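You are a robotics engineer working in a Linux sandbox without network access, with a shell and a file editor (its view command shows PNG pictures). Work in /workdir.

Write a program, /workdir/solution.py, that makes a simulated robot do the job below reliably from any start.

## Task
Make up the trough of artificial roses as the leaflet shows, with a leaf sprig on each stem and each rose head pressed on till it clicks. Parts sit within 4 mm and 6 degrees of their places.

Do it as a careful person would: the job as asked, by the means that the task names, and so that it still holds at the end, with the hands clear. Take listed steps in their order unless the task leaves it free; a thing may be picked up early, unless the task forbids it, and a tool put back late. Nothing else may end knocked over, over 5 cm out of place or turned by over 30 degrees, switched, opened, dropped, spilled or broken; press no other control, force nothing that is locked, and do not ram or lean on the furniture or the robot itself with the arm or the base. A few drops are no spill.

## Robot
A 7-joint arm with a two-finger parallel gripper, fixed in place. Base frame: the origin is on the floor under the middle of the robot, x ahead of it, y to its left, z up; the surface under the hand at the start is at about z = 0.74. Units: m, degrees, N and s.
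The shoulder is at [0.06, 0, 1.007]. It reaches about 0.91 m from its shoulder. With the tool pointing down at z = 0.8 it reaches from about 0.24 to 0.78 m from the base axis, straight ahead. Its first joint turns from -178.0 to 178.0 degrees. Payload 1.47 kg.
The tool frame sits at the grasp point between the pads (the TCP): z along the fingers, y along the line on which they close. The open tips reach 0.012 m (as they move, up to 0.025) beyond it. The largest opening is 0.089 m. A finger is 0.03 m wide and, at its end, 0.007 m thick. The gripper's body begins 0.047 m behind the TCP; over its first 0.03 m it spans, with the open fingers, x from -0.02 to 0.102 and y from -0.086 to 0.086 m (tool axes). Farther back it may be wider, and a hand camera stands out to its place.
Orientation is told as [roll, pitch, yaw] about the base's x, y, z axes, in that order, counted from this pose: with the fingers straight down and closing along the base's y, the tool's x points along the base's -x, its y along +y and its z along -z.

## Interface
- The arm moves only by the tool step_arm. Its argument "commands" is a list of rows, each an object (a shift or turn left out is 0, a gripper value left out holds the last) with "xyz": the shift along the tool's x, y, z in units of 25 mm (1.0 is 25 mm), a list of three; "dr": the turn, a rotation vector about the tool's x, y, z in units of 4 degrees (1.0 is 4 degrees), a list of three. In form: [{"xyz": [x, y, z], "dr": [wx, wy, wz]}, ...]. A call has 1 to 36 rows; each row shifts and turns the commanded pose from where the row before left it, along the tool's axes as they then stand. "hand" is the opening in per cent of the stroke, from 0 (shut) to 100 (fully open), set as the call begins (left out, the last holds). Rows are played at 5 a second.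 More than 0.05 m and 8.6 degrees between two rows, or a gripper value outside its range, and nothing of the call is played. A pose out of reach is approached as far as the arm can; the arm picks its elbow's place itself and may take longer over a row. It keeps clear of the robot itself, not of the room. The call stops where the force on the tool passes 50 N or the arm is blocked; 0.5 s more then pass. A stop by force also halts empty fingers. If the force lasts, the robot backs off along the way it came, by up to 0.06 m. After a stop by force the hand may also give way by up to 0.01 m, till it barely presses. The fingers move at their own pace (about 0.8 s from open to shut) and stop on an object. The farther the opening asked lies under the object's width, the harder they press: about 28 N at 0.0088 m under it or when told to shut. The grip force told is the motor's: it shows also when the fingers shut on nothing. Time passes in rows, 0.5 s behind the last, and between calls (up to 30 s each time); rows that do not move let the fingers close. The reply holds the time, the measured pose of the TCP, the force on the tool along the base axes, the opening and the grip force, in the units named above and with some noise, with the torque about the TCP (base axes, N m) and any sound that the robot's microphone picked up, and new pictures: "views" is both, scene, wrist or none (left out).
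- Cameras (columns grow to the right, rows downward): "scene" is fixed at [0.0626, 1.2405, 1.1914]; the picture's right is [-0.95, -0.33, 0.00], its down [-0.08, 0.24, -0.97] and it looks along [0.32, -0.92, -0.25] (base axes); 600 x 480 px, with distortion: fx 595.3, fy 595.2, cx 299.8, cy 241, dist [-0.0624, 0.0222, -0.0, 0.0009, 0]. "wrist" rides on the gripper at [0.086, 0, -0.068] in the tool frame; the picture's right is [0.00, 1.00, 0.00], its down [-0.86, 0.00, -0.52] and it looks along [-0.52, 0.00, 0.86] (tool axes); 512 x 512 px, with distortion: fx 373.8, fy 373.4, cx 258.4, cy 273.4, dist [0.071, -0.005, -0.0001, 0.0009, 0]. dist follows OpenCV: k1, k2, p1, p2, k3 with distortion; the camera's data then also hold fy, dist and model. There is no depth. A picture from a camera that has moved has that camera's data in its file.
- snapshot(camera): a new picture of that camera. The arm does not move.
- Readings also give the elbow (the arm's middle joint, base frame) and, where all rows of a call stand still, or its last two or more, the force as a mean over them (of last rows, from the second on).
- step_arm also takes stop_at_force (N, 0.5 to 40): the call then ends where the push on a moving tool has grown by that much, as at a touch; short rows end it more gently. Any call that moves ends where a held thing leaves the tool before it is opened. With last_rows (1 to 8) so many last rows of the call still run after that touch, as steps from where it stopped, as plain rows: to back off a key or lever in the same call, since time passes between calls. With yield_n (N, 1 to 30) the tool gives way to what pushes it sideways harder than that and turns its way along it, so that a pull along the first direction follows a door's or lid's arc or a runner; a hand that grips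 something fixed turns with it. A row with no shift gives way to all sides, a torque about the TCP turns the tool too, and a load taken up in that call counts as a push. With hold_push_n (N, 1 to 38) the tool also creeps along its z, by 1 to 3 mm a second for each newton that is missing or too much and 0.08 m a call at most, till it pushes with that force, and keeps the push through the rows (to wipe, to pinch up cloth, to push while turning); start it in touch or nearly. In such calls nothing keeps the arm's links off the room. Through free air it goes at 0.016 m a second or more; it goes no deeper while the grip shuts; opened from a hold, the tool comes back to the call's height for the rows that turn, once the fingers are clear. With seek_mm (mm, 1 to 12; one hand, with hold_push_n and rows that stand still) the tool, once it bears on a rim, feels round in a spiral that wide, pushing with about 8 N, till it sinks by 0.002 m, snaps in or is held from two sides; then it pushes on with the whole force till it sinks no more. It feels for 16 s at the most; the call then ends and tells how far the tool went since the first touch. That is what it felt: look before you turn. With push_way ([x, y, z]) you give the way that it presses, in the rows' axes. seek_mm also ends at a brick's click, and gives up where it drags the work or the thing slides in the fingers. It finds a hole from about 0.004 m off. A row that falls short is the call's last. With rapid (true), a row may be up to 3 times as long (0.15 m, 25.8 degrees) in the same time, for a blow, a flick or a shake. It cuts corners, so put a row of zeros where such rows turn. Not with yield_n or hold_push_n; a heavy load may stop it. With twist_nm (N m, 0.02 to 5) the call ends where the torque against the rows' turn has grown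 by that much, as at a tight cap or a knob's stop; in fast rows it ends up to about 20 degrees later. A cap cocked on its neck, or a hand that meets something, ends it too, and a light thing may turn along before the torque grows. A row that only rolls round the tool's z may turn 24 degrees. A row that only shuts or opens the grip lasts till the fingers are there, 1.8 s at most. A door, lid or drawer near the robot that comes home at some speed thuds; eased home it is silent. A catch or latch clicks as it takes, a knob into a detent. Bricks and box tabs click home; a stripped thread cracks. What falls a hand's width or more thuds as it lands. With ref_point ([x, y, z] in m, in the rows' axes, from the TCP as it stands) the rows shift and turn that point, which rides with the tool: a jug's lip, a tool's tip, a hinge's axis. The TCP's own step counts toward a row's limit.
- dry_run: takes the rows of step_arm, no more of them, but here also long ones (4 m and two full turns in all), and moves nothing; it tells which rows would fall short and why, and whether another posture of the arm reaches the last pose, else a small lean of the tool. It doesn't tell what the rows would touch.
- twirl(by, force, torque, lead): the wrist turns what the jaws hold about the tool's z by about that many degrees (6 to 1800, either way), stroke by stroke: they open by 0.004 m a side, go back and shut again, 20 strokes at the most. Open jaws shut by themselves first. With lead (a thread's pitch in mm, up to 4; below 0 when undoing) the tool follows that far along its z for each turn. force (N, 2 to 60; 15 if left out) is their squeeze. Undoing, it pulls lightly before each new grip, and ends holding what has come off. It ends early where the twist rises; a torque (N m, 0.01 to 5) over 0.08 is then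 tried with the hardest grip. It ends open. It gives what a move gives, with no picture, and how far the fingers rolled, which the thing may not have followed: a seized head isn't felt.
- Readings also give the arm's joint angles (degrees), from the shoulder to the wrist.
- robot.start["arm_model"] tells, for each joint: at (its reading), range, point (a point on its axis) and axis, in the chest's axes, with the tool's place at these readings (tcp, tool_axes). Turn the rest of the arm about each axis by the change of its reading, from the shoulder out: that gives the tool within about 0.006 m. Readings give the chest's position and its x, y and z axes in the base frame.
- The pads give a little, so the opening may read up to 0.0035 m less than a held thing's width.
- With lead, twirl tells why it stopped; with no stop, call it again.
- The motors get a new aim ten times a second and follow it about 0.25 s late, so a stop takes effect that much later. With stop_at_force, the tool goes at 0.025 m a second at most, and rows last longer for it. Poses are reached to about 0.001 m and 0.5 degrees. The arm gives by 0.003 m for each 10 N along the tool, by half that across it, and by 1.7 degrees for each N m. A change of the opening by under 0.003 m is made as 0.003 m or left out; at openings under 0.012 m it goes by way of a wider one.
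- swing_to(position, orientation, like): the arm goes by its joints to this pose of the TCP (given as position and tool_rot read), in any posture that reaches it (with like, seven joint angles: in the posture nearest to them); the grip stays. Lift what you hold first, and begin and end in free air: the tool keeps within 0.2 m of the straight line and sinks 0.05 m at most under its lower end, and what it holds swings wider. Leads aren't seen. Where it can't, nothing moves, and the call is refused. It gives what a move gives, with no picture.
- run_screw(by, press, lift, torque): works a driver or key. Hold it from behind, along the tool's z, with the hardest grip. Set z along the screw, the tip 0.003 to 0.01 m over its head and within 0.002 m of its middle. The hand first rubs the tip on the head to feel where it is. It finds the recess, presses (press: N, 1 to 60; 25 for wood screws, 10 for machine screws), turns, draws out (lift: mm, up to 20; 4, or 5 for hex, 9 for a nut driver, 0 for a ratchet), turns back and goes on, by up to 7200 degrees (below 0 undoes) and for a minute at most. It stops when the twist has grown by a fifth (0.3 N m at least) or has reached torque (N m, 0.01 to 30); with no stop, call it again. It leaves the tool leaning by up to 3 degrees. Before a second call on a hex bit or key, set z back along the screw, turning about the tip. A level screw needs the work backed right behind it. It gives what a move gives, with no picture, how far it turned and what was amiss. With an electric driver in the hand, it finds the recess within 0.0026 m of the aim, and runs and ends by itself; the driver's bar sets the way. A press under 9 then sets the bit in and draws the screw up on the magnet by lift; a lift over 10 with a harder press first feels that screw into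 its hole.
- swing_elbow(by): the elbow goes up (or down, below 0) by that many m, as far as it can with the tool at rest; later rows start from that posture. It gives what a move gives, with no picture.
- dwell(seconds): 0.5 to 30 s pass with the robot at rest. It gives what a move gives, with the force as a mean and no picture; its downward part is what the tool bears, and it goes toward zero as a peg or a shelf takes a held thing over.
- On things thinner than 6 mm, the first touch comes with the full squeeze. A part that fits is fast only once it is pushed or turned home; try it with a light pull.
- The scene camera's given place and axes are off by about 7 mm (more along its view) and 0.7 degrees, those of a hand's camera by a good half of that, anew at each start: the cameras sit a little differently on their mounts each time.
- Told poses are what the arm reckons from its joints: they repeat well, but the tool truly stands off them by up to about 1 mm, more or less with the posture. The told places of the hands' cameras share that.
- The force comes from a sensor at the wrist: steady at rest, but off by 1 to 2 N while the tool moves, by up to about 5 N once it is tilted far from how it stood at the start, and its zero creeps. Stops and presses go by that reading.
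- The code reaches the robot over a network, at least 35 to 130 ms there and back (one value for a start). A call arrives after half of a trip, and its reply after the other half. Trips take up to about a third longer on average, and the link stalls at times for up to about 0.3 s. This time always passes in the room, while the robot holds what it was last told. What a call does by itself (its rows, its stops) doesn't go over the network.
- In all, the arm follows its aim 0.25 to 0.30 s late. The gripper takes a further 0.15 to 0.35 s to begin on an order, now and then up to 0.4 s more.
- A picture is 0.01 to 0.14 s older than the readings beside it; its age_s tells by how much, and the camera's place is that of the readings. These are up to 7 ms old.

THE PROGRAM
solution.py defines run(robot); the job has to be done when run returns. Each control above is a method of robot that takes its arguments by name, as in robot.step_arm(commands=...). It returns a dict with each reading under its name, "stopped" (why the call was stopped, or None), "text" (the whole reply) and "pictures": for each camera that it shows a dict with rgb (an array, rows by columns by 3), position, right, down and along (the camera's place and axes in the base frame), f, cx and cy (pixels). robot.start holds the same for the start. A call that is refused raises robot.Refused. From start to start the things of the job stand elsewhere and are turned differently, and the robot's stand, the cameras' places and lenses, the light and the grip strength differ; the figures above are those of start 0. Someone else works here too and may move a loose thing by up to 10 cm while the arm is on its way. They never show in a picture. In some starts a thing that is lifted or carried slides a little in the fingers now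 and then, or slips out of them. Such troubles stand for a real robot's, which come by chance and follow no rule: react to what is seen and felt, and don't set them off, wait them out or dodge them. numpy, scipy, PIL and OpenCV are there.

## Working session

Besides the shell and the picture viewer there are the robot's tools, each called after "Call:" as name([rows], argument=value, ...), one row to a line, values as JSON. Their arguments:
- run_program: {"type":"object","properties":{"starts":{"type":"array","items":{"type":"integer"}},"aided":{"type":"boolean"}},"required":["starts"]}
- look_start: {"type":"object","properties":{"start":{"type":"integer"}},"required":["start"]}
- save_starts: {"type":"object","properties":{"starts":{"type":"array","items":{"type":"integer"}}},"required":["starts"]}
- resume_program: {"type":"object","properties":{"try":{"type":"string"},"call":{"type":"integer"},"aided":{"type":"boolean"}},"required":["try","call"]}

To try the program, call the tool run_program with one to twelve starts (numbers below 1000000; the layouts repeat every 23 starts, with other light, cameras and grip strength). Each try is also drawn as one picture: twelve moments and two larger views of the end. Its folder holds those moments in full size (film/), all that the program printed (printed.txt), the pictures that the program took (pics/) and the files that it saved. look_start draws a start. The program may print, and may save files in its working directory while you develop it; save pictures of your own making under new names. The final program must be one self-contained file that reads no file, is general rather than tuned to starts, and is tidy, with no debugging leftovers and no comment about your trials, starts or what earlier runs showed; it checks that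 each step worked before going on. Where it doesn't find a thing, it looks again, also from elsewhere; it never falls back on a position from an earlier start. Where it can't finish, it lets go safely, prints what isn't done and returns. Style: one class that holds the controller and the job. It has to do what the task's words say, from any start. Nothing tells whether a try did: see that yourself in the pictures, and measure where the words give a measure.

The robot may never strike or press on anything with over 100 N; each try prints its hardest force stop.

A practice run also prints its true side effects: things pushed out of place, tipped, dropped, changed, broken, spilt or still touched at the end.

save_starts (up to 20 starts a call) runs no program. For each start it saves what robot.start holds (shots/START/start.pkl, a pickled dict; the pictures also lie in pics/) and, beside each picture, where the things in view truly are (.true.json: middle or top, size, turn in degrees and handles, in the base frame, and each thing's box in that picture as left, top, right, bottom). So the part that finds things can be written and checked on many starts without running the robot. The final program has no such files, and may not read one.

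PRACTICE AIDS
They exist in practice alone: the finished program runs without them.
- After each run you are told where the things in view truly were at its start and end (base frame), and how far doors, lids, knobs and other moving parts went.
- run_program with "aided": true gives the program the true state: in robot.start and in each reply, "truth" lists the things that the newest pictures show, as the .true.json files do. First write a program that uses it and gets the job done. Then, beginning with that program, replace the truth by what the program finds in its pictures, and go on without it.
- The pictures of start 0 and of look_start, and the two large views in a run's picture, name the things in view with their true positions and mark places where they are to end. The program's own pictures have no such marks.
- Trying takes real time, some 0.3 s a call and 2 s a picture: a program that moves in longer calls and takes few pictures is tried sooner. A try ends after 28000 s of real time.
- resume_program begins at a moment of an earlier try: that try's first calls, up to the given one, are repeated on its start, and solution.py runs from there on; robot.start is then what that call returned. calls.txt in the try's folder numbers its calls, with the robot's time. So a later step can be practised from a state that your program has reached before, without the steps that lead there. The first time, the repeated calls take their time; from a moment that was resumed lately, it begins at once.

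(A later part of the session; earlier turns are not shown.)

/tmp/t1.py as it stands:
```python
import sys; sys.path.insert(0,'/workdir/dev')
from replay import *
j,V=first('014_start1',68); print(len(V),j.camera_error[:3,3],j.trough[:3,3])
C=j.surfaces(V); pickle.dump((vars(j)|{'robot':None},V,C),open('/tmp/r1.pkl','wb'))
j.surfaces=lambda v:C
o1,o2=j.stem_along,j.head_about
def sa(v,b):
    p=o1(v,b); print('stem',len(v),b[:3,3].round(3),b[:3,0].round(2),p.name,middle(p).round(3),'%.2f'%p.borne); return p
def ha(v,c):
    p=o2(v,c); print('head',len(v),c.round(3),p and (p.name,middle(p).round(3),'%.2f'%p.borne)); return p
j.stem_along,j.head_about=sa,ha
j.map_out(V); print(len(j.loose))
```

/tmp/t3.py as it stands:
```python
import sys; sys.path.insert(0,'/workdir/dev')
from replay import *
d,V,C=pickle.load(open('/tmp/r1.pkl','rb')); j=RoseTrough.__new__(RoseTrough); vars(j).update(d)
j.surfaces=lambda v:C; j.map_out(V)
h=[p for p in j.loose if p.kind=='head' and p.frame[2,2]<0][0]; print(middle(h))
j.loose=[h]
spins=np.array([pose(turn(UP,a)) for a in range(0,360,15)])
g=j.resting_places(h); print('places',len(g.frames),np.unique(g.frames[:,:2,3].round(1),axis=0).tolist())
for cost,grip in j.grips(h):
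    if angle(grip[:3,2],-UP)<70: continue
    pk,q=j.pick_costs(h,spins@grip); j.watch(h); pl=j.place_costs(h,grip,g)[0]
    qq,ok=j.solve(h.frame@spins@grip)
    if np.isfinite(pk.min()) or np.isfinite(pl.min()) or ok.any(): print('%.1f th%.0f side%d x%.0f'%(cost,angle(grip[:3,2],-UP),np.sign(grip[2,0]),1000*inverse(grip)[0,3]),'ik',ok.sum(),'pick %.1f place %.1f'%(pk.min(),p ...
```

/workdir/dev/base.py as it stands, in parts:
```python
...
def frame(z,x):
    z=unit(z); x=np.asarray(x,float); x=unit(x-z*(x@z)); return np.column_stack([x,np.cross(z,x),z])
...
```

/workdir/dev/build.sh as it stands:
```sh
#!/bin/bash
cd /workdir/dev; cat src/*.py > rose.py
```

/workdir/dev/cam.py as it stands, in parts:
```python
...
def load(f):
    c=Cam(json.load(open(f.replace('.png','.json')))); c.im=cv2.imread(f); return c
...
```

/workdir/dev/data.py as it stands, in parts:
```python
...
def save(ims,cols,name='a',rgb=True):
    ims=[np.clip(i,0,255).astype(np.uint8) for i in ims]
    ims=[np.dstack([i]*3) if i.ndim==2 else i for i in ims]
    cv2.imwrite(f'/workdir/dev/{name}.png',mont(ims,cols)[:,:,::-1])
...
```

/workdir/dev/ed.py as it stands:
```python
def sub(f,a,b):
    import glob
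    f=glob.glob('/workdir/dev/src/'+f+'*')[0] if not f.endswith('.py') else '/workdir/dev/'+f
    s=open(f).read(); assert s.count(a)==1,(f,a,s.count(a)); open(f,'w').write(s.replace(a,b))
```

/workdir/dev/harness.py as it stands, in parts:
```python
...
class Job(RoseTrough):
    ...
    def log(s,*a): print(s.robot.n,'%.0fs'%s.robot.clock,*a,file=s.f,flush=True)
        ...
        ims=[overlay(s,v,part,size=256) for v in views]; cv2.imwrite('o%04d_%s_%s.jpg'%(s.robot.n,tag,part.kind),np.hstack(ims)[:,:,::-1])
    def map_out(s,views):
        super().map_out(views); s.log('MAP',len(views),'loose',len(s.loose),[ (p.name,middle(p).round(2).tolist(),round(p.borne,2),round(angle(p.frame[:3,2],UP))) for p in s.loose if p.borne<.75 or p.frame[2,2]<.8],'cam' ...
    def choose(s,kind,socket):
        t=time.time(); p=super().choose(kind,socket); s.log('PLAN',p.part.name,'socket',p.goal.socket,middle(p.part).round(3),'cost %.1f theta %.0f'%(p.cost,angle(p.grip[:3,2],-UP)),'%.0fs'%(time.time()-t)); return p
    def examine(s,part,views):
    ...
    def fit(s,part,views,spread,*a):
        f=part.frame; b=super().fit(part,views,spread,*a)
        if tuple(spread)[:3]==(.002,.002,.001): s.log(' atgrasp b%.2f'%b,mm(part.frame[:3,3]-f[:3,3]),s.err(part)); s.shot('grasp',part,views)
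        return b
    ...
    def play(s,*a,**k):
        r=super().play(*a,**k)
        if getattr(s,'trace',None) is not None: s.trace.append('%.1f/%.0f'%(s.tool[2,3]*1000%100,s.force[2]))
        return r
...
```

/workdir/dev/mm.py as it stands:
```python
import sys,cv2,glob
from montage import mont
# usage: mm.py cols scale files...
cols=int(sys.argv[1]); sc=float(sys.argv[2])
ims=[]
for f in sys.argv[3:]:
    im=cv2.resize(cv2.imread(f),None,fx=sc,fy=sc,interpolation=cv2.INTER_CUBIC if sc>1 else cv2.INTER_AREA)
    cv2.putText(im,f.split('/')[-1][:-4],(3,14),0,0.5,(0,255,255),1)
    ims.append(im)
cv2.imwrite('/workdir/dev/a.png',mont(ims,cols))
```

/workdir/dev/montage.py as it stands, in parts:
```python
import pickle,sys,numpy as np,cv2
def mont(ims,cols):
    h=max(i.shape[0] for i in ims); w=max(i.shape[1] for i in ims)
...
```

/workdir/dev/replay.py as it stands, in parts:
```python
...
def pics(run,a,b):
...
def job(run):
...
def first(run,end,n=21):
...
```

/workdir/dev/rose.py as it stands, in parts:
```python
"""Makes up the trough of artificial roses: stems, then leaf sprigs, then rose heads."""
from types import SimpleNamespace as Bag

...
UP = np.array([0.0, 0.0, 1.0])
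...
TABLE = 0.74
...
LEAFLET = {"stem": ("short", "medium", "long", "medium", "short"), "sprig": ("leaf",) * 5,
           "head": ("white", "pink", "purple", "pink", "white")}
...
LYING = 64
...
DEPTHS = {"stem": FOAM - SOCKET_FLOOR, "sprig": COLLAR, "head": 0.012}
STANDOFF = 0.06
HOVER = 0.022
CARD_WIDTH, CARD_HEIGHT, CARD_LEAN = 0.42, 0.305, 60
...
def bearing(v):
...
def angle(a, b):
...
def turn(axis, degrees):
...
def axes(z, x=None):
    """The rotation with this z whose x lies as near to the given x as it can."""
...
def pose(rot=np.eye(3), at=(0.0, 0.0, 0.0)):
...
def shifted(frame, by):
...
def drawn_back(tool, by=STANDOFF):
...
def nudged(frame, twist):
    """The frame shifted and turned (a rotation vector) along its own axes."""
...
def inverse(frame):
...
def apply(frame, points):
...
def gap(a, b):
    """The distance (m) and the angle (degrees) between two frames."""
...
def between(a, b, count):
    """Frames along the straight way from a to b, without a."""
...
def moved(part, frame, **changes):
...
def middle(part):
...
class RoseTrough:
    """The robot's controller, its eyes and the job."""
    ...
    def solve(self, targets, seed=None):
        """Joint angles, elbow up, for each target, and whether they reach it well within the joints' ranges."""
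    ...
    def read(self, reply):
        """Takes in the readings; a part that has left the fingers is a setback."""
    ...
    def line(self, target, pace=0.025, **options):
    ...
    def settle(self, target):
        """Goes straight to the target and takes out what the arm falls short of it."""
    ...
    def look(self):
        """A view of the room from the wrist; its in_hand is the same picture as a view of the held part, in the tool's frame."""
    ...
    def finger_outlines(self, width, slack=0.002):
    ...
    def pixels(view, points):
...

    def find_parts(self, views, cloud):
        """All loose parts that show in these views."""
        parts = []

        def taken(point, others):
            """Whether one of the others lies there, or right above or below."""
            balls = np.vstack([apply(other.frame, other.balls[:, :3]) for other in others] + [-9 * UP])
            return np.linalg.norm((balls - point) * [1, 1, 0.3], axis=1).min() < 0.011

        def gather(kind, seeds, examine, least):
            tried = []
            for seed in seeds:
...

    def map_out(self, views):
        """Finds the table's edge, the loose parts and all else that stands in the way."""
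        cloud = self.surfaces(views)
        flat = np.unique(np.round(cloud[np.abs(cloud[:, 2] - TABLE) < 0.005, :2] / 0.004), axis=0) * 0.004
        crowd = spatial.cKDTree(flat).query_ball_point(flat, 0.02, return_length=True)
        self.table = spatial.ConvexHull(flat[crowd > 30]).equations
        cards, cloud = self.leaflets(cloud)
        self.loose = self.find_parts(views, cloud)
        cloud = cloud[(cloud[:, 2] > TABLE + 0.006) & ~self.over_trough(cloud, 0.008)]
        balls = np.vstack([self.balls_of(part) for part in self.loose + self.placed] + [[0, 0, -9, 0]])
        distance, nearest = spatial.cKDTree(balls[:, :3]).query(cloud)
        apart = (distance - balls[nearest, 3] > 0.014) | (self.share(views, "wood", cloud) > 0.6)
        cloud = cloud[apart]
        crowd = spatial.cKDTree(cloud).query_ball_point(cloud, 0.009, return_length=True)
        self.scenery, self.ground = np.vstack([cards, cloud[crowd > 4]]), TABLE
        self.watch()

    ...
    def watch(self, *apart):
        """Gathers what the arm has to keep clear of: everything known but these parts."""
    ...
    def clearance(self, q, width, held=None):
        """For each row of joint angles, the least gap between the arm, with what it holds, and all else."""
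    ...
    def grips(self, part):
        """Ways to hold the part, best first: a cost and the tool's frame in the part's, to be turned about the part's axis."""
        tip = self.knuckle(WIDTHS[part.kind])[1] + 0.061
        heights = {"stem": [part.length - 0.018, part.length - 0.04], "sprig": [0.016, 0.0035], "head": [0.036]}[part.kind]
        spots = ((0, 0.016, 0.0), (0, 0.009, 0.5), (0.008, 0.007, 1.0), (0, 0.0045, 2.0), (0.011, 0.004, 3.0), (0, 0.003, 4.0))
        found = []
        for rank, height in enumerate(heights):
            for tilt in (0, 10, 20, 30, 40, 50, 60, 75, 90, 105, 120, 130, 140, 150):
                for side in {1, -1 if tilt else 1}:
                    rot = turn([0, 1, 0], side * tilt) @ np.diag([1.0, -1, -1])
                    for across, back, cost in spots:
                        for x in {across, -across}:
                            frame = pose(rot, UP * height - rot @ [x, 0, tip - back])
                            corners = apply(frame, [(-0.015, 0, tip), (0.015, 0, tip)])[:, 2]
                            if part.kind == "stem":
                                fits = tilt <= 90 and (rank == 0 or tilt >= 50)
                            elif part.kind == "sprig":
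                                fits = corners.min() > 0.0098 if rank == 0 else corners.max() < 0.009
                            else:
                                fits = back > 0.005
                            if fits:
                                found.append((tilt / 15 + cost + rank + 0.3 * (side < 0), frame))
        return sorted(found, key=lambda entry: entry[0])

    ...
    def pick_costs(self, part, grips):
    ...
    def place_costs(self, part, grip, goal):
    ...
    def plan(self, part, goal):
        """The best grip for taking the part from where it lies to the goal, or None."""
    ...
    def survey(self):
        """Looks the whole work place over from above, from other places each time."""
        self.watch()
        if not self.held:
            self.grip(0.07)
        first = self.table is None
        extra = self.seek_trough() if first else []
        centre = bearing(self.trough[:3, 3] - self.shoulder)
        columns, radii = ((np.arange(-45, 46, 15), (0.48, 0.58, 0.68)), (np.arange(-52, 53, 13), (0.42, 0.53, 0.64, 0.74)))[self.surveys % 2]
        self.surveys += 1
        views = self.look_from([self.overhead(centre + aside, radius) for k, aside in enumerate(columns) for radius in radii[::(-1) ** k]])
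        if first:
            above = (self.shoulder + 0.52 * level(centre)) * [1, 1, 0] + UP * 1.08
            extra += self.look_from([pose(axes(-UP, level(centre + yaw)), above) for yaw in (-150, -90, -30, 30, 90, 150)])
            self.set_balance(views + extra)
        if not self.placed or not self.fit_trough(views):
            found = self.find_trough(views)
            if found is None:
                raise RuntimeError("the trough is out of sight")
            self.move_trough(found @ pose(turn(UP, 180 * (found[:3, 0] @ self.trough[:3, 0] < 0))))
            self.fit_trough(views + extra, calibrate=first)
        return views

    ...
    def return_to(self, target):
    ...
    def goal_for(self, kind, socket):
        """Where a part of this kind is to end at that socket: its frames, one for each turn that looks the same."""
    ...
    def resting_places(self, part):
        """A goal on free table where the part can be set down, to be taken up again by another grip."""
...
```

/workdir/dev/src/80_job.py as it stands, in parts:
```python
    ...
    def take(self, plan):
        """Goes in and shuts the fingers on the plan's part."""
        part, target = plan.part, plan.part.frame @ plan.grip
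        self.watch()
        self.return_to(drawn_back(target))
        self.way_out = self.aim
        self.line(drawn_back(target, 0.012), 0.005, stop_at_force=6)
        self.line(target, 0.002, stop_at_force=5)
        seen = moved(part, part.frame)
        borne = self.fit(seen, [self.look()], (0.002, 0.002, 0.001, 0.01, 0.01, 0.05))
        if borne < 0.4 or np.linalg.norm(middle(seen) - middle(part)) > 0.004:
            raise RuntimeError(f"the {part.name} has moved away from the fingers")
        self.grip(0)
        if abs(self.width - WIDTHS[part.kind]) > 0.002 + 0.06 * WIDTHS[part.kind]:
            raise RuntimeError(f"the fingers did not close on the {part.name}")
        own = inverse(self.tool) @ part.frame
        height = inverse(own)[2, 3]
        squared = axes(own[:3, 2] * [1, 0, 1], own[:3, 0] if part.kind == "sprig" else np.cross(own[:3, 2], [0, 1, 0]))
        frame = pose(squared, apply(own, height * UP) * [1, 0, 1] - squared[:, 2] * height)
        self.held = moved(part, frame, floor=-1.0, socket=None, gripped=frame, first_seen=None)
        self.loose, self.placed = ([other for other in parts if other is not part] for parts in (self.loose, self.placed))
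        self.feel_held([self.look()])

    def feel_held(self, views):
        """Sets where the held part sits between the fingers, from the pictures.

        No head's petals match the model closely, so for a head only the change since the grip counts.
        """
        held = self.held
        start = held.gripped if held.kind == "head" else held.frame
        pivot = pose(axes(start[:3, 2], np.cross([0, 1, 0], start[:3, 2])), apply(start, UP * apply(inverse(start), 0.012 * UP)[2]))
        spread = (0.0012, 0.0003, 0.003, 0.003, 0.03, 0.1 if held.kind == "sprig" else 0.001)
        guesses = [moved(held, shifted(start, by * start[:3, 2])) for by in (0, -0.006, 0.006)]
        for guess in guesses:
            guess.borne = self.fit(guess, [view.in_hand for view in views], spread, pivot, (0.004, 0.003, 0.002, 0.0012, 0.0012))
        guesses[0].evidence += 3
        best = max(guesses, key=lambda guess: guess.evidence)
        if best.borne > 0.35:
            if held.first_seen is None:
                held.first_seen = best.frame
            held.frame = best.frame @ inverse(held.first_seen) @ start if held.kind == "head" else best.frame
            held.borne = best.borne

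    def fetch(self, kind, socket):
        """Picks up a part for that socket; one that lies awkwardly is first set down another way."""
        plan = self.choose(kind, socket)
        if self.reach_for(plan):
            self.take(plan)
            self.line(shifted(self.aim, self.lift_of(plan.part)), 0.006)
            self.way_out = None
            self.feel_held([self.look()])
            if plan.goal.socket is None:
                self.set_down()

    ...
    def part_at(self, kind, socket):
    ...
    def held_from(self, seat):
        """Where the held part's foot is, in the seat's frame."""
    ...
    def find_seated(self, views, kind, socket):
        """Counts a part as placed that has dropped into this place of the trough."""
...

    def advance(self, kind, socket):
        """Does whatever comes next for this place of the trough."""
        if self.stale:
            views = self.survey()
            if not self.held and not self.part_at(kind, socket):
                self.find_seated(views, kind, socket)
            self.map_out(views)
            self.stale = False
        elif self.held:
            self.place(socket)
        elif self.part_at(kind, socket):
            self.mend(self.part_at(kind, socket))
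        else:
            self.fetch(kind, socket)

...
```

```bash
cd /workdir/dev; python - <<'EOF'
from ed import sub
sub('70','"head": [0.036]}','"head": [0.036, 0.032]}')
sub('80','"head": (0, LYING)}','"head": (0, LYING, 85)}')
sub('65','''        apart = np.triu(spatial.distance.cdist(points, points))
        starts, ends = points[self.random.permutation(np.argwhere((apart > lengths[0]) & (apart < lengths[1])))[:12000].T]
''','''        apart = np.triu(spatial.distance.cdist(points, points))
        pairs = np.argwhere((apart > lengths[0]) & (apart < lengths[1]))
        crowd = spatial.cKDTree(points)
        for share in (0.5, 0.25, 0.75):
            pairs = pairs[crowd.query(points[pairs[:, 0]] * share + points[pairs[:, 1]] * (1 - share))[0] < 0.009]
        if not len(pairs):
            return []
        odds = 1 / np.bincount(pairs.ravel())[pairs].sum(1)
        starts, ends = points[pairs[np.argsort(self.random.random(len(pairs)) / odds)[:12000]].T]
''')
EOF
./build.sh; python /tmp/t3.py | grep -v "pick inf"; sed -i 's/^    p=o1(v,b); print.*/    return o1(v,b)/; s/^    p=o2(v,c); print.*/    return o2(v,c)/' /tmp/t1.py; python /tmp/t1.py
cat > /tmp/t4.py <<'EOF'
import sys; sys.path.insert(0,'/workdir/dev')
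from replay import *
j,V=first('014_start20',64); j.map_out(V); pickle.dump(vars(j)|{'robot':None},open('/tmp/r20.pkl','wb'))
EOF
grep -m1 MAP ../runs/014_start20/log.txt | cut -c1-60; python /tmp/t4.py
```

```text
[0.22672191 0.78848069 0.75508392]
places 180 [[0.1, 0.4], [0.2, 0.3], [0.2, 0.4], [0.3, 0.2], [0.3, 0.3]]
10.3 th140 side-1 x15 ik 7 pick 4.2 place inf
10.7 th130 side-1 x17 ik 6 pick 3.5 place inf
11.0 th150 side-1 x10 ik 5 pick 3.9 place inf
11.3 th150 side1 x-10 ik 4 pick 4.5 place inf
11.3 th140 side-1 x13 ik 7 pick 1.8 place inf
12.0 th150 side-1 x8 ik 5 pick 1.6 place inf
12.3 th150 side1 x-8 ik 4 pick 2.2 place inf
21 [-0.00363133 -0.00164694 -0.00249796] [0.35456076 0.38291344 0.81104459]
14
73 75s MAP 21 loose 15 [] cam [4.1 0.1 -2.8] trough [587.2 1
```

```bash
cd /workdir/dev; python - <<'EOF'
from ed import sub
sub('80','"head": (0, LYING, 85)}','"head": (0, LYING, 85, 100, 110)}')
EOF
./build.sh; python /tmp/t3.py | grep -v "pick inf"; sed -i "s/'014_start20',64/'014_start20',73/" /tmp/t4.py; python /tmp/t4.py; cat > /tmp/t5.py <<'EOF'
import sys; sys.path.insert(0,'/workdir/dev')
from replay import *
j=RoseTrough.__new__(RoseTrough); vars(j).update(pickle.load(open('/tmp/r20.pkl','rb')))
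h=max([p for p in j.loose if p.kind=='sprig'],key=lambda p:p.frame[0,3]); print(middle(h))
for kind in('stem','sprig'):
    for k,p in enumerate([p for p in j.loose if p.kind==kind and p is not h]):
        k=(0,4,1,3,2)[k]; p.frame=j.goal_for(kind,k).frames[0]; p.socket=k; j.placed.append(p); j.loose=[x for x in j.loose if x is not p]
g=j.resting_places(h); print('places',len(g.frames),np.unique(g.frames[:,:2,3].round(2),axis=0).tolist()[::3])
t=time.time(); p=j.plan(h,g); print(p and (p.cost,angle(p.grip[:3,2],-UP)),time.time()-t)
spins=np.array([pose(turn(UP,a)) for a in range(0,360,15)])
for cost,grip in j.grips(h):
    pk,q=j.pick_costs(h,spins@grip); j.watch(h)
    if np.isfinite(pk.min()): k=pk.argmin(); print('%.1f th%.0f side%d'%(cost,angle(grip[:3,2],-UP),np.sign(grip[2,0])),'spin',k*15,'pick %.1f place %.1f'%(pk.min(),j.place_costs(h,spins[k]@grip,g)[0].min()),q[k].round())
EOF
python /tmp/t5.py | head -20
```

```text
[0.22672191 0.78848069 0.75508392]
places 324 [[0.1, 0.4], [0.2, 0.3], [0.2, 0.4], [0.3, 0.2], [0.3, 0.3]]
10.3 th140 side-1 x15 ik 7 pick 4.2 place 11.4
10.7 th130 side-1 x17 ik 6 pick 3.5 place 10.5
11.0 th150 side-1 x10 ik 5 pick 3.9 place 15.7
11.3 th150 side1 x-10 ik 4 pick 4.5 place 14.2
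11.3 th140 side-1 x13 ik 7 pick 1.8 place 11.0
12.0 th150 side-1 x8 ik 5 pick 1.6 place 14.1
12.3 th150 side1 x-8 ik 4 pick 2.2 place 13.1
[ 0.7983532  -0.10108247  0.75023612]
places 120 [[0.42, 0.08], [0.43, -0.03], [0.44, -0.04], [0.44, 0.09]]
None 6.60998272895813
```

```bash
cd /workdir/dev; cat >> /tmp/t5.py <<'EOF'
j.watch(h); P=j.obstacles.data; d=np.linalg.norm(P-middle(h),axis=1); print('near',np.sort(d)[[0,10,100]].round(3),P[d.argmin()].round(3))
for cost,grip in j.grips(h)[:60:2]:
    T=h.frame@spins@grip; q,ok=j.solve(T)
    if ok.any(): c=j.clearance(q[ok],.025); k=c.argmax(); print('%.1f th%.0f s%d'%(cost,angle(grip[:3,2],-UP),np.sign(grip[2,0])),ok.sum(),'room %.1f'%(1000*c.max()),q[ok][k].round())
EOF
python /tmp/t5.py | tail -n +4| head -24; python mm.py 2 1 ../runs/014_start20/pics/13[34][05]_wrist.png
```

```text
near [0.015 0.02  0.034] [ 0.784 -0.1    0.748]
1.7 th10 s-1 7 room -14.6 [-10.  74.   0.  36.   9.  64. 119.]
2.3 th20 s-1 9 room -16.4 [  -5.   60.    0.   66.  -20.   39. -129.]
2.6 th20 s1 10 room -16.4 [ -5.  60.   0.  66. -20.  39.  51.]
2.7 th10 s-1 8 room -7.6 [-11.  70.   0.  42.   9.  62. 118.]
3.0 th10 s1 9 room -8.3 [-10.  66.   0.  51.   8.  56. -46.]
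3.1 th20 s1 10 room -9.9 [ -5.  59.   0.  67. -20.  40.  52.]
3.3 th20 s-1 9 room -9.2 [ -9.  58.   0.  68.  15.  36. 143.]
3.5 th30 s-1 10 room -11.6 [ -9.  54.   0.  80.  36.  22. 123.]
3.6 th20 s1 10 room -10.9 [ -6.  58.   0.  69. -13.  35.  31.]
3.7 th10 s-1 7 room -7.5 [-10.  72.   0.  38.   9.  65. 119.]
3.8 th30 s1 10 room -11.5 [-16.  71.   0.  45.  33.  62. -94.]
4.0 th10 s1 8 room -9.9 [-7. 65.  0. 53. -5. 53. 24.]
4.0 th30 s-1 10 room -13.9 [ -9.  53.   0.  83.  38.  21. 121.]
4.3 th30 s1 10 room -13.8 [-17.  71.   0.  46.  34.  62. -95.]
4.3 th20 s-1 9 room -5.1 [ -8.  56.   0.  71.   6.  34. 165.]
4.3 th50 s-1 10 room -38.7 [-21.  75.   0.  45.  56.  66.  70.]
4.6 th20 s1 10 room -7.8 [ -5.  59.   0.  64. -18.  43.  50.]
4.6 th50 s1 10 room -18.1 [-15.  59.   0.  91. -36. -23.  22.]
4.7 th10 s-1 8 room -8.1 [ -9.  62.   0.  58.   5.  51. 150.]
4.7 th10 s-1 7 room -5.1 [-10.  66.   0.  47.   7.  59. 135.]
5.0 th10 s1 7 room -10.1 [-8. 68.  0. 47. -1. 55.  6.]
5.0 th10 s1 8 room -8.0 [ -9.  64.   0.  52.   5.  55. -29.]
```

View /workdir/dev/a.png

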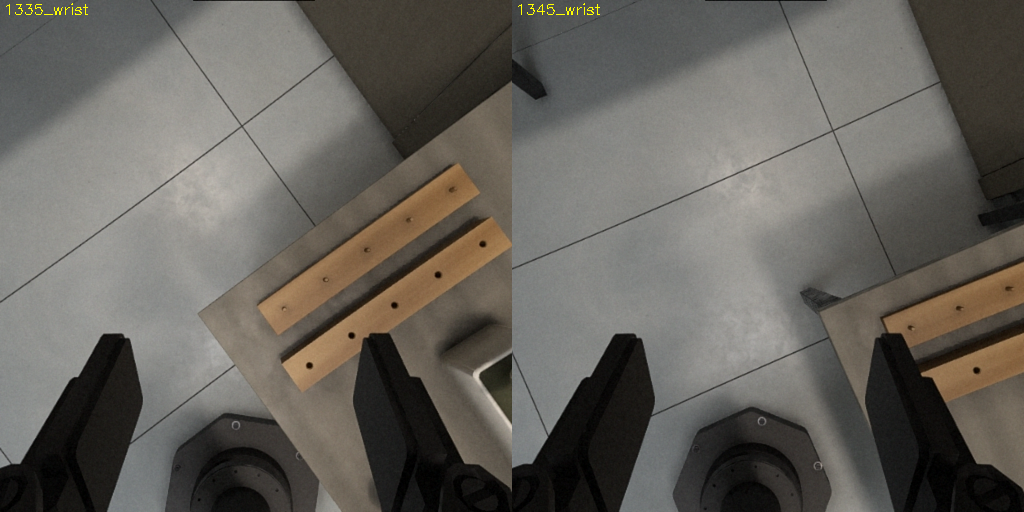

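```bash
cd /workdir/dev; cat > /tmp/t6.py <<'EOF'
import sys; sys.path.insert(0,'/workdir/dev')
from replay import *
j=RoseTrough.__new__(RoseTrough); vars(j).update(pickle.load(open('/tmp/r20.pkl','rb')))
k,V=first('014_start20',73)
h=max([p for p in j.loose if p.kind=='sprig'],key=lambda p:p.frame[0,3]); c=middle(h)
ims=[]
for v in sorted(V,key=lambda v:np.linalg.norm(j.pixels(v,c)-[256,200]))[:2]:
    im=cv2.resize(v.rgb,None,fx=1.5,fy=1.5); P=j.scenery[np.linalg.norm(j.scenery-c,axis=1)<.25]
    for p,u in zip(P,j.pixels(v,P)): cv2.circle(im,tuple((u*1.5).astype(int)),1,(255,0,0) if p[2]<.76 else (0,0,255),-1)
    ims.append(im[:560])
save(ims,2)
EOF
python /tmp/t6.py
```

```text
(no output)
```

View /workdir/dev/a.png

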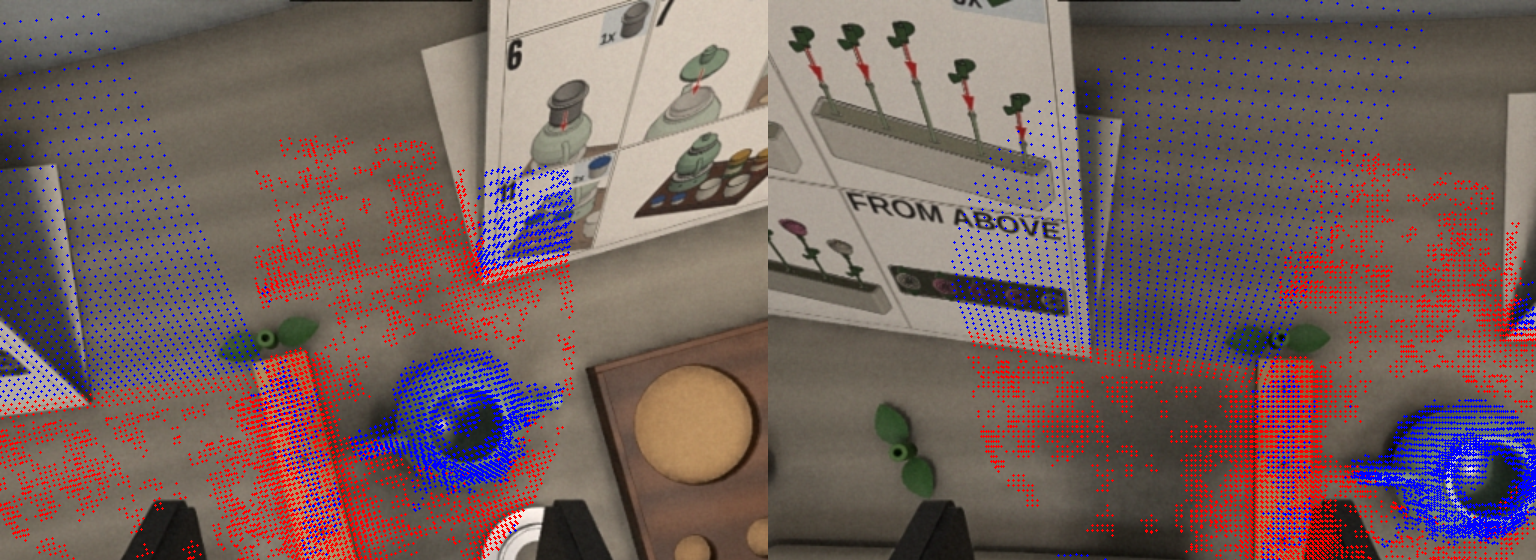

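```bash
cd /workdir/dev; python - <<'EOF'
from ed import sub
sub('60','''        return plane[good] + (eye - plane[good]) * (shift[good] * cell / (length + shift[good] * cell))[:, None]
''','''        plane, shift = plane[good], shift[good] * cell
        terms, table = np.c_[(plane - eye)[:, :2], np.ones(len(plane))], np.zeros(3)
        for thickness in (0.02, 0.01, 0.006, 0.004, 0.003):
            flat = np.abs(shift - terms @ table) < thickness * length / height
            if flat.sum() > 3000:
                table = np.linalg.lstsq(terms[flat], shift[flat], rcond=None)[0]
        shift -= terms @ table
        return plane + (eye - plane) * (shift / (length + shift))[:, None]
''')
sub('60','"""The surface points that two views from the same height agree on."""','"""The surface points that two views from the same height agree on, levelled by the table top."""')
sub('60','''            slack = 0.005 + max(0, CARD_WIDTH - np.ptp(along))
            foot = (TABLE - card[2, 3]) / card[2, 1]
            xs, ys = np.arange(along[0] - slack, along[-1] + slack, 0.006), foot + np.arange(0, CARD_HEIGHT, 0.006)
            cards.append(apply(card, [(x, y, 0) for x in xs for y in ys]))
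            local = apply(inverse(card), cloud)
''','''            local = apply(inverse(card), cloud)
            bare = local[(cloud[:, 2] < TABLE + 0.005) & (local[:, 2] < -0.01) & (local[:, 2] > -0.06), 0]
            unseen = max(0, CARD_WIDTH - np.ptp(along))
            before, after = (np.sort(np.r_[beyond[beyond > 0], np.full(21, unseen)])[20] for beyond in (along[0] - bare, bare - along[-1]))
            xs = np.arange(along[0] - before - 0.005, along[-1] + after + 0.01, 0.006)
            ys = (TABLE - card[2, 3]) / card[2, 1] + np.arange(0, CARD_HEIGHT, 0.006)
            cards.append(apply(card, [(x, y, 0) for x in xs for y in ys]))
''')
EOF
./build.sh; python /tmp/t4.py; python /tmp/t6.py; python /tmp/t5.py | head -8
```

```text
[ 0.7983532  -0.10108247  0.75023612]
places 180 [[0.41, -0.11], [0.43, -0.12], [0.44, -0.02], [0.45, -0.01], [0.51, -0.18]]
(np.float64(10.378796065185854), np.float64(9.999999999999975)) 9.007003545761108
3.7 th10 side-1 spin 105 pick 2.2 place 4.8 [ -9.  68.   0.  44.   5.  59. 152.]
4.0 th10 side1 spin 255 pick 0.0 place 4.9 [-8. 67.  0. 47. -1. 56.  6.]
4.3 th20 side-1 spin 60 pick 2.1 place 4.8 [  -6.   57.    0.   69.  -13.   36. -150.]
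4.6 th20 side1 spin 255 pick 0.0 place 5.2 [-7. 56.  0. 71. -4. 33.  8.]
5.0 th10 side1 spin 270 pick 2.4 place 4.9 [ -8.  62.   0.  55.   2.  53. -11.]
```

View /workdir/dev/a.png

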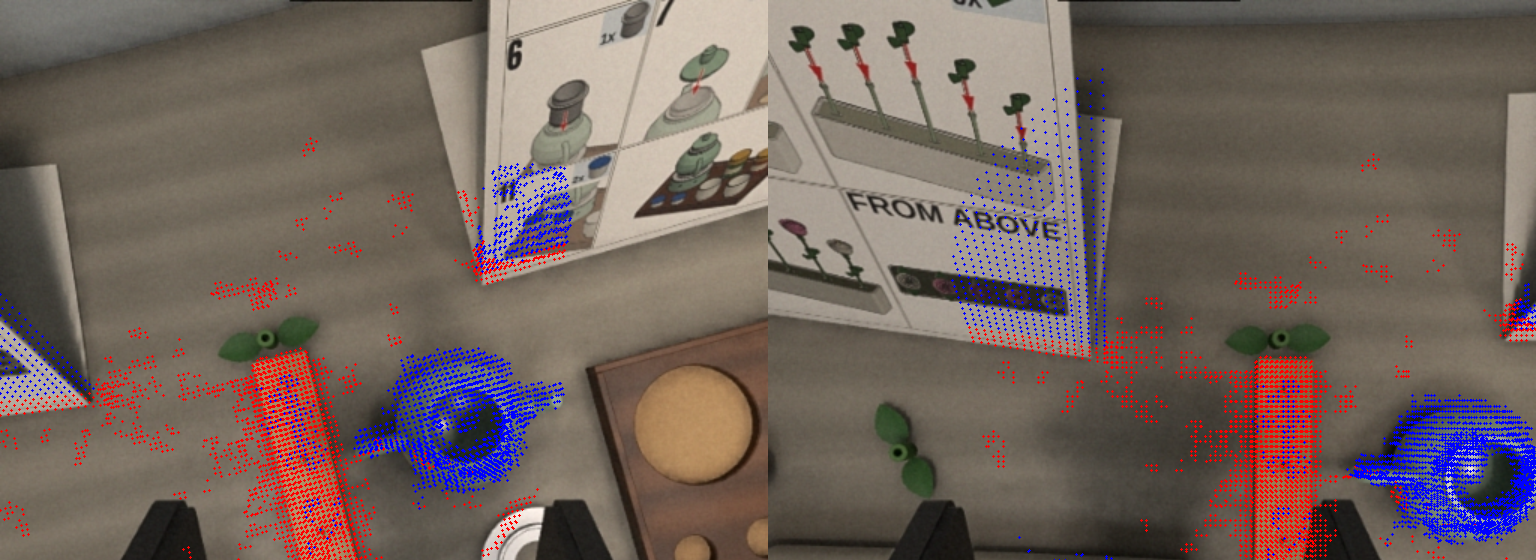

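```bash
cd /workdir/dev; python - <<'EOF'
from ed import sub
sub('68','cloud[:, 2] > TABLE + 0.006','cloud[:, 2] > TABLE + 0.01')
EOF
./build.sh; cat > /tmp/t7.py <<'EOF'
import sys; sys.path.insert(0,'/workdir/dev')
from replay import *
P=pics('014_start1',560,720); j=job('014_start1'); j.width=.025
c=np.array([.414,.229,.77]); out=[]
for p in P:
    if np.linalg.norm(np.array(p['position'])-c)<.24 and len(out)<4:
        j.robot.pic=p; v=j.look(); T=v.told@inverse(j.mount); print(p['n'],T[:3,3].round(4),T[:3,2].round(2),round(bearing(T[:3,0]))); im=v.rgb.copy()
        if not out: T0=T@pose(at=UP*.048)
        v.frame=v.told@pose(at=[-.003,-.0013,-.002])
        for o in j.finger_outlines(.025,0):
            o=np.array(o)[[0,1,6,5]]; cv2.polylines(im,[j.pixels(v,apply(T0,o)).astype(np.int32)],True,(255,0,0))
        out.append(cv2.resize(im[60:400,86:426],None,fx=1.3,fy=1.3)*1.5)
save(out,4)
EOF
python /tmp/t7.py
```

```text
623 [0.4153 0.2321 0.8335] [-0.04 -0.03 -1.  ] 14
625 [0.4254 0.1837 0.8545] [-0.04 -0.03 -1.  ] 14
627 [0.3784 0.2193 0.8784] [-0.04 -0.03 -1.  ] 15
629 [0.4031 0.2714 0.8525] [-0.04 -0.04 -1.  ] 15
```

View /workdir/dev/a.png

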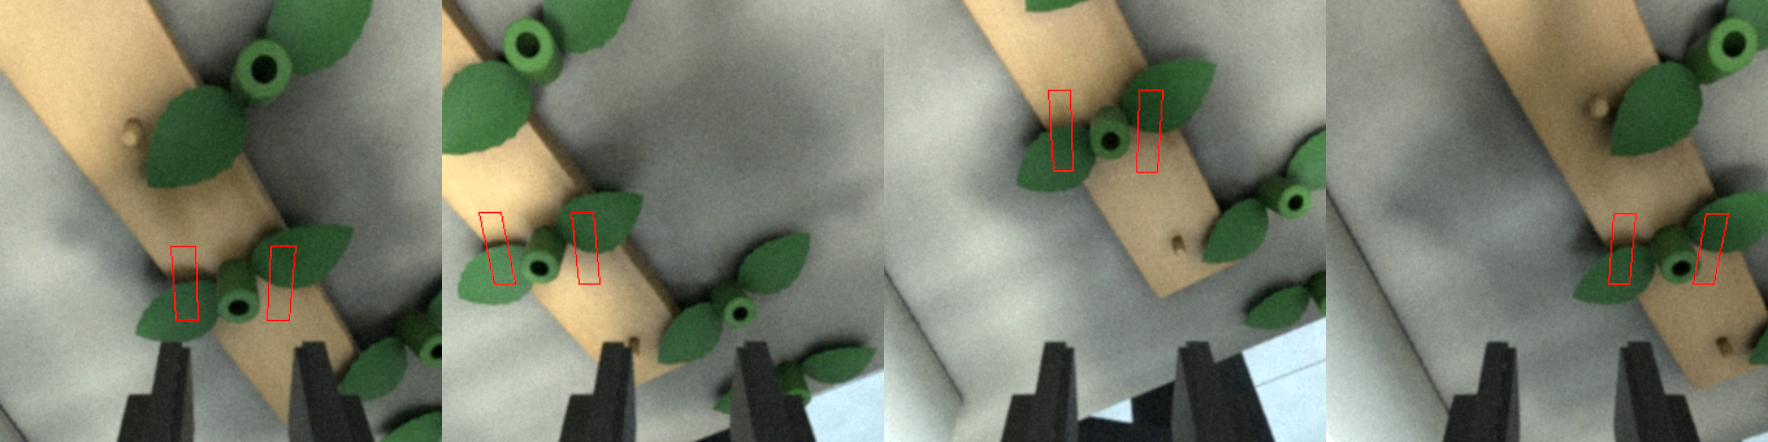

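```bash
cd /workdir/dev; python - <<'EOF'
from ed import sub
sub('70','fits = corners.min() > 0.0098 if rank == 0 else corners.max() < 0.009','fits = tilt <= 90 and corners.min() > 0.0098 if rank == 0 else tilt >= 90 and corners.max() < 0.009')
sub('80','''        self.line(target, 0.002, stop_at_force=5)
''','''        if self.play(between(self.aim, target, 7), stop_at_force=5) and gap(self.tool, target)[0] > 0.0025:
            raise RuntimeError(f"something is in the fingers' way to the {part.name}")
''')
sub('80','''        self.line(drawn_back(target, 0.012), 0.005, stop_at_force=6)
        if self.play(between(self.aim, target, 7), stop_at_force=5) and''','''        close = drawn_back(target, 0.012)
        if self.play(between(self.aim, close, 10) + between(close, target, 7), stop_at_force=5) and''')
sub('80','gripped=frame, first_seen=None)','gripped=frame, first_seen=None, last_seen=frame)')
s=open('src/80_job.py').read()
a=s.index('        held = self.held\n        start ='); b=s.index('    def fetch(')
s=s[:a]+'''        held = self.held
        anchor = held.last_seen if held.kind == "sprig" else held.gripped
        pivot = pose(axes(anchor[:3, 2], np.cross([0, 1, 0], anchor[:3, 2])), apply(anchor, UP * apply(inverse(anchor), 0.012 * UP)[2]))
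        spread, freedom, slides = SLIDES[held.kind]
        guesses = []
        for slide in (0, *slides):
            there = nudged(pivot, np.eye(6)[freedom] * slide)
            guess = moved(held, there @ inverse(pivot) @ anchor)
            guess.borne = self.fit(guess, [view.in_hand for view in views], spread, there, (0.006, 0.004, 0.003, 0.002, 0.0012, 0.0012))
            guesses.append(guess)
        guesses[0].evidence += 4 * len(views)
        best = max(guesses, key=lambda guess: guess.evidence)
        if best.borne > 0.35:
            held.first_seen = best.frame if held.first_seen is None else held.first_seen
            held.frame = best.frame @ inverse(held.first_seen) @ anchor if held.kind == "head" else best.frame
            held.last_seen, held.borne = best.frame, best.borne

'''+s[b:]
open('src/80_job.py','w').write(s)
sub('80','''        self.feel_held([self.look()])

    def feel_held''','''        if part.floor == TABLE:
            self.feel_held([self.look()])

    def feel_held''') if 0 else None
sub('00','STANDOFF = 0.06\n','''# For a held part: how freely it is fitted (m, rad), and along which of these six it may have slid how far.
SLIDES = {"stem": ((0.0012, 0.0003, 0.0005, 0.003, 0.03, 0.001), 4, (-0.08, 0.08, -0.2, 0.2, -0.35, 0.35)),
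          "sprig": ((0.0012, 0.0003, 0.002, 0.003, 0.03, 0.1), 5, (-0.25, 0.25)),
          "head": ((0.0012, 0.0003, 0.003, 0.003, 0.02, 0.001), 2, (-0.008, 0.008))}
STANDOFF = 0.06
''')
sub('75','''((np.arange(-45, 46, 15), (0.48, 0.58, 0.68)), (np.arange(-52, 53, 13), (0.42, 0.53, 0.64, 0.74)))[self.surveys % 2]''','''SURVEYS[self.surveys % 2]''')
sub('00','STANDOFF = 0.06\n','''SURVEYS = ((range(-60, 61, 15), (0.48, 0.58, 0.68)), (range(-58, 60, 13), (0.42, 0.53, 0.64, 0.74)))
STANDOFF = 0.06
''')
sub('65','''    def find_parts(self, views, cloud):
        """All loose parts that show in these views."""
        parts = []
''','''    def find_parts(self, views, cloud, known):
        """The known loose parts and all others that show in these views."""
        parts = list(known)
''')
sub('68','def map_out(self, views):','def map_out(self, views, known=()):')
sub('68','self.find_parts(views, cloud)','self.find_parts(views, cloud, known)')
sub('80','''            views = self.survey()
            if not self.held and not self.part_at(kind, socket):
                self.find_seated(views, kind, socket)
            self.map_out(views)
            self.stale = False
''','''            self.take_stock(kind, socket)
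''')
sub('80','''    def advance(self''','''    def take_stock(self, kind, socket):
        """Finds all things anew; if parts are missing, it looks a second time, from other places."""
        needed = Counter((kind, variant) for kind in LEAFLET for variant in LEAFLET[kind])
        for again in (False, True):
            views = self.survey()
            if not self.held and not self.part_at(kind, socket):
                self.find_seated(views, kind, socket)
            self.map_out(views, self.loose if again else ())
            if not needed - Counter((part.kind, part.variant) for part in [*self.loose, *self.placed, self.held] if part):
                break
        self.stale = False

    def advance(self''')
sub('00','from types import','from collections import Counter\nfrom types import')
sub('harness.py','''    def map_out(s,views):
        super().map_out(views);''','''    def dump(s,tag,views=None):
        d={k:v for k,v in vars(s).items() if k not in('robot','f','obstacles')}
        if views: d['views']=[Bag(rgb=v.rgb,told=v.told,frame=v.frame,lens=v.lens,dist=v.dist,free=v.free) for v in views]
        d['truth']=s.robot.truth; pickle.dump(d,open('s%04d_%s.pkl'%(s.robot.n,tag),'wb'))
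    def thread(s,seat):
        import flags
        if flags.CAPTURE and s.held.kind not in s.tested:
            s.tested.add(s.held.kind); depth=DEPTHS[s.held.kind]; s.watch()
            over=lambda h,a=0.:shifted(seat,a+seat[:3,2]*(depth+h))@inverse(s.held.frame)
            s.return_to(over(HOVER)); y=s.aim[:3,1]; x=np.cross(y,seat[:3,2])
            for ax,n in((x,'x'),(y,'y')):
                out=[]
                for o in np.arange(-3.5,3.6,.7):
                    s.settle(over(.004,ax*o/1000)); s.play([shifted(s.aim,-k*.001*seat[:3,2]) for k in range(1,14)],stop_at_force=3)
                    out.append('%.1f:%.0f'%(o,(s.held_from(seat)[2]-depth)*1000)); s.line(over(.008,ax*o/1000),.004)
                s.log('CAPTURE',s.held.kind,n,*out)
        super().thread(seat)
    tested=set()
    def map_out(s,views,known=()):
        s.dump('map',views); super().map_out(views,known);''')
sub('harness.py','''        t=time.time(); p=super().choose''','''        t=time.time(); s.dump('choose'); p=super().choose''')
EOF
echo "CAPTURE=True" > flags.py; ./build.sh; python -c "import harness"; rm -rf ../runs/014_*/pics.bak
```

```text
(no output)
```

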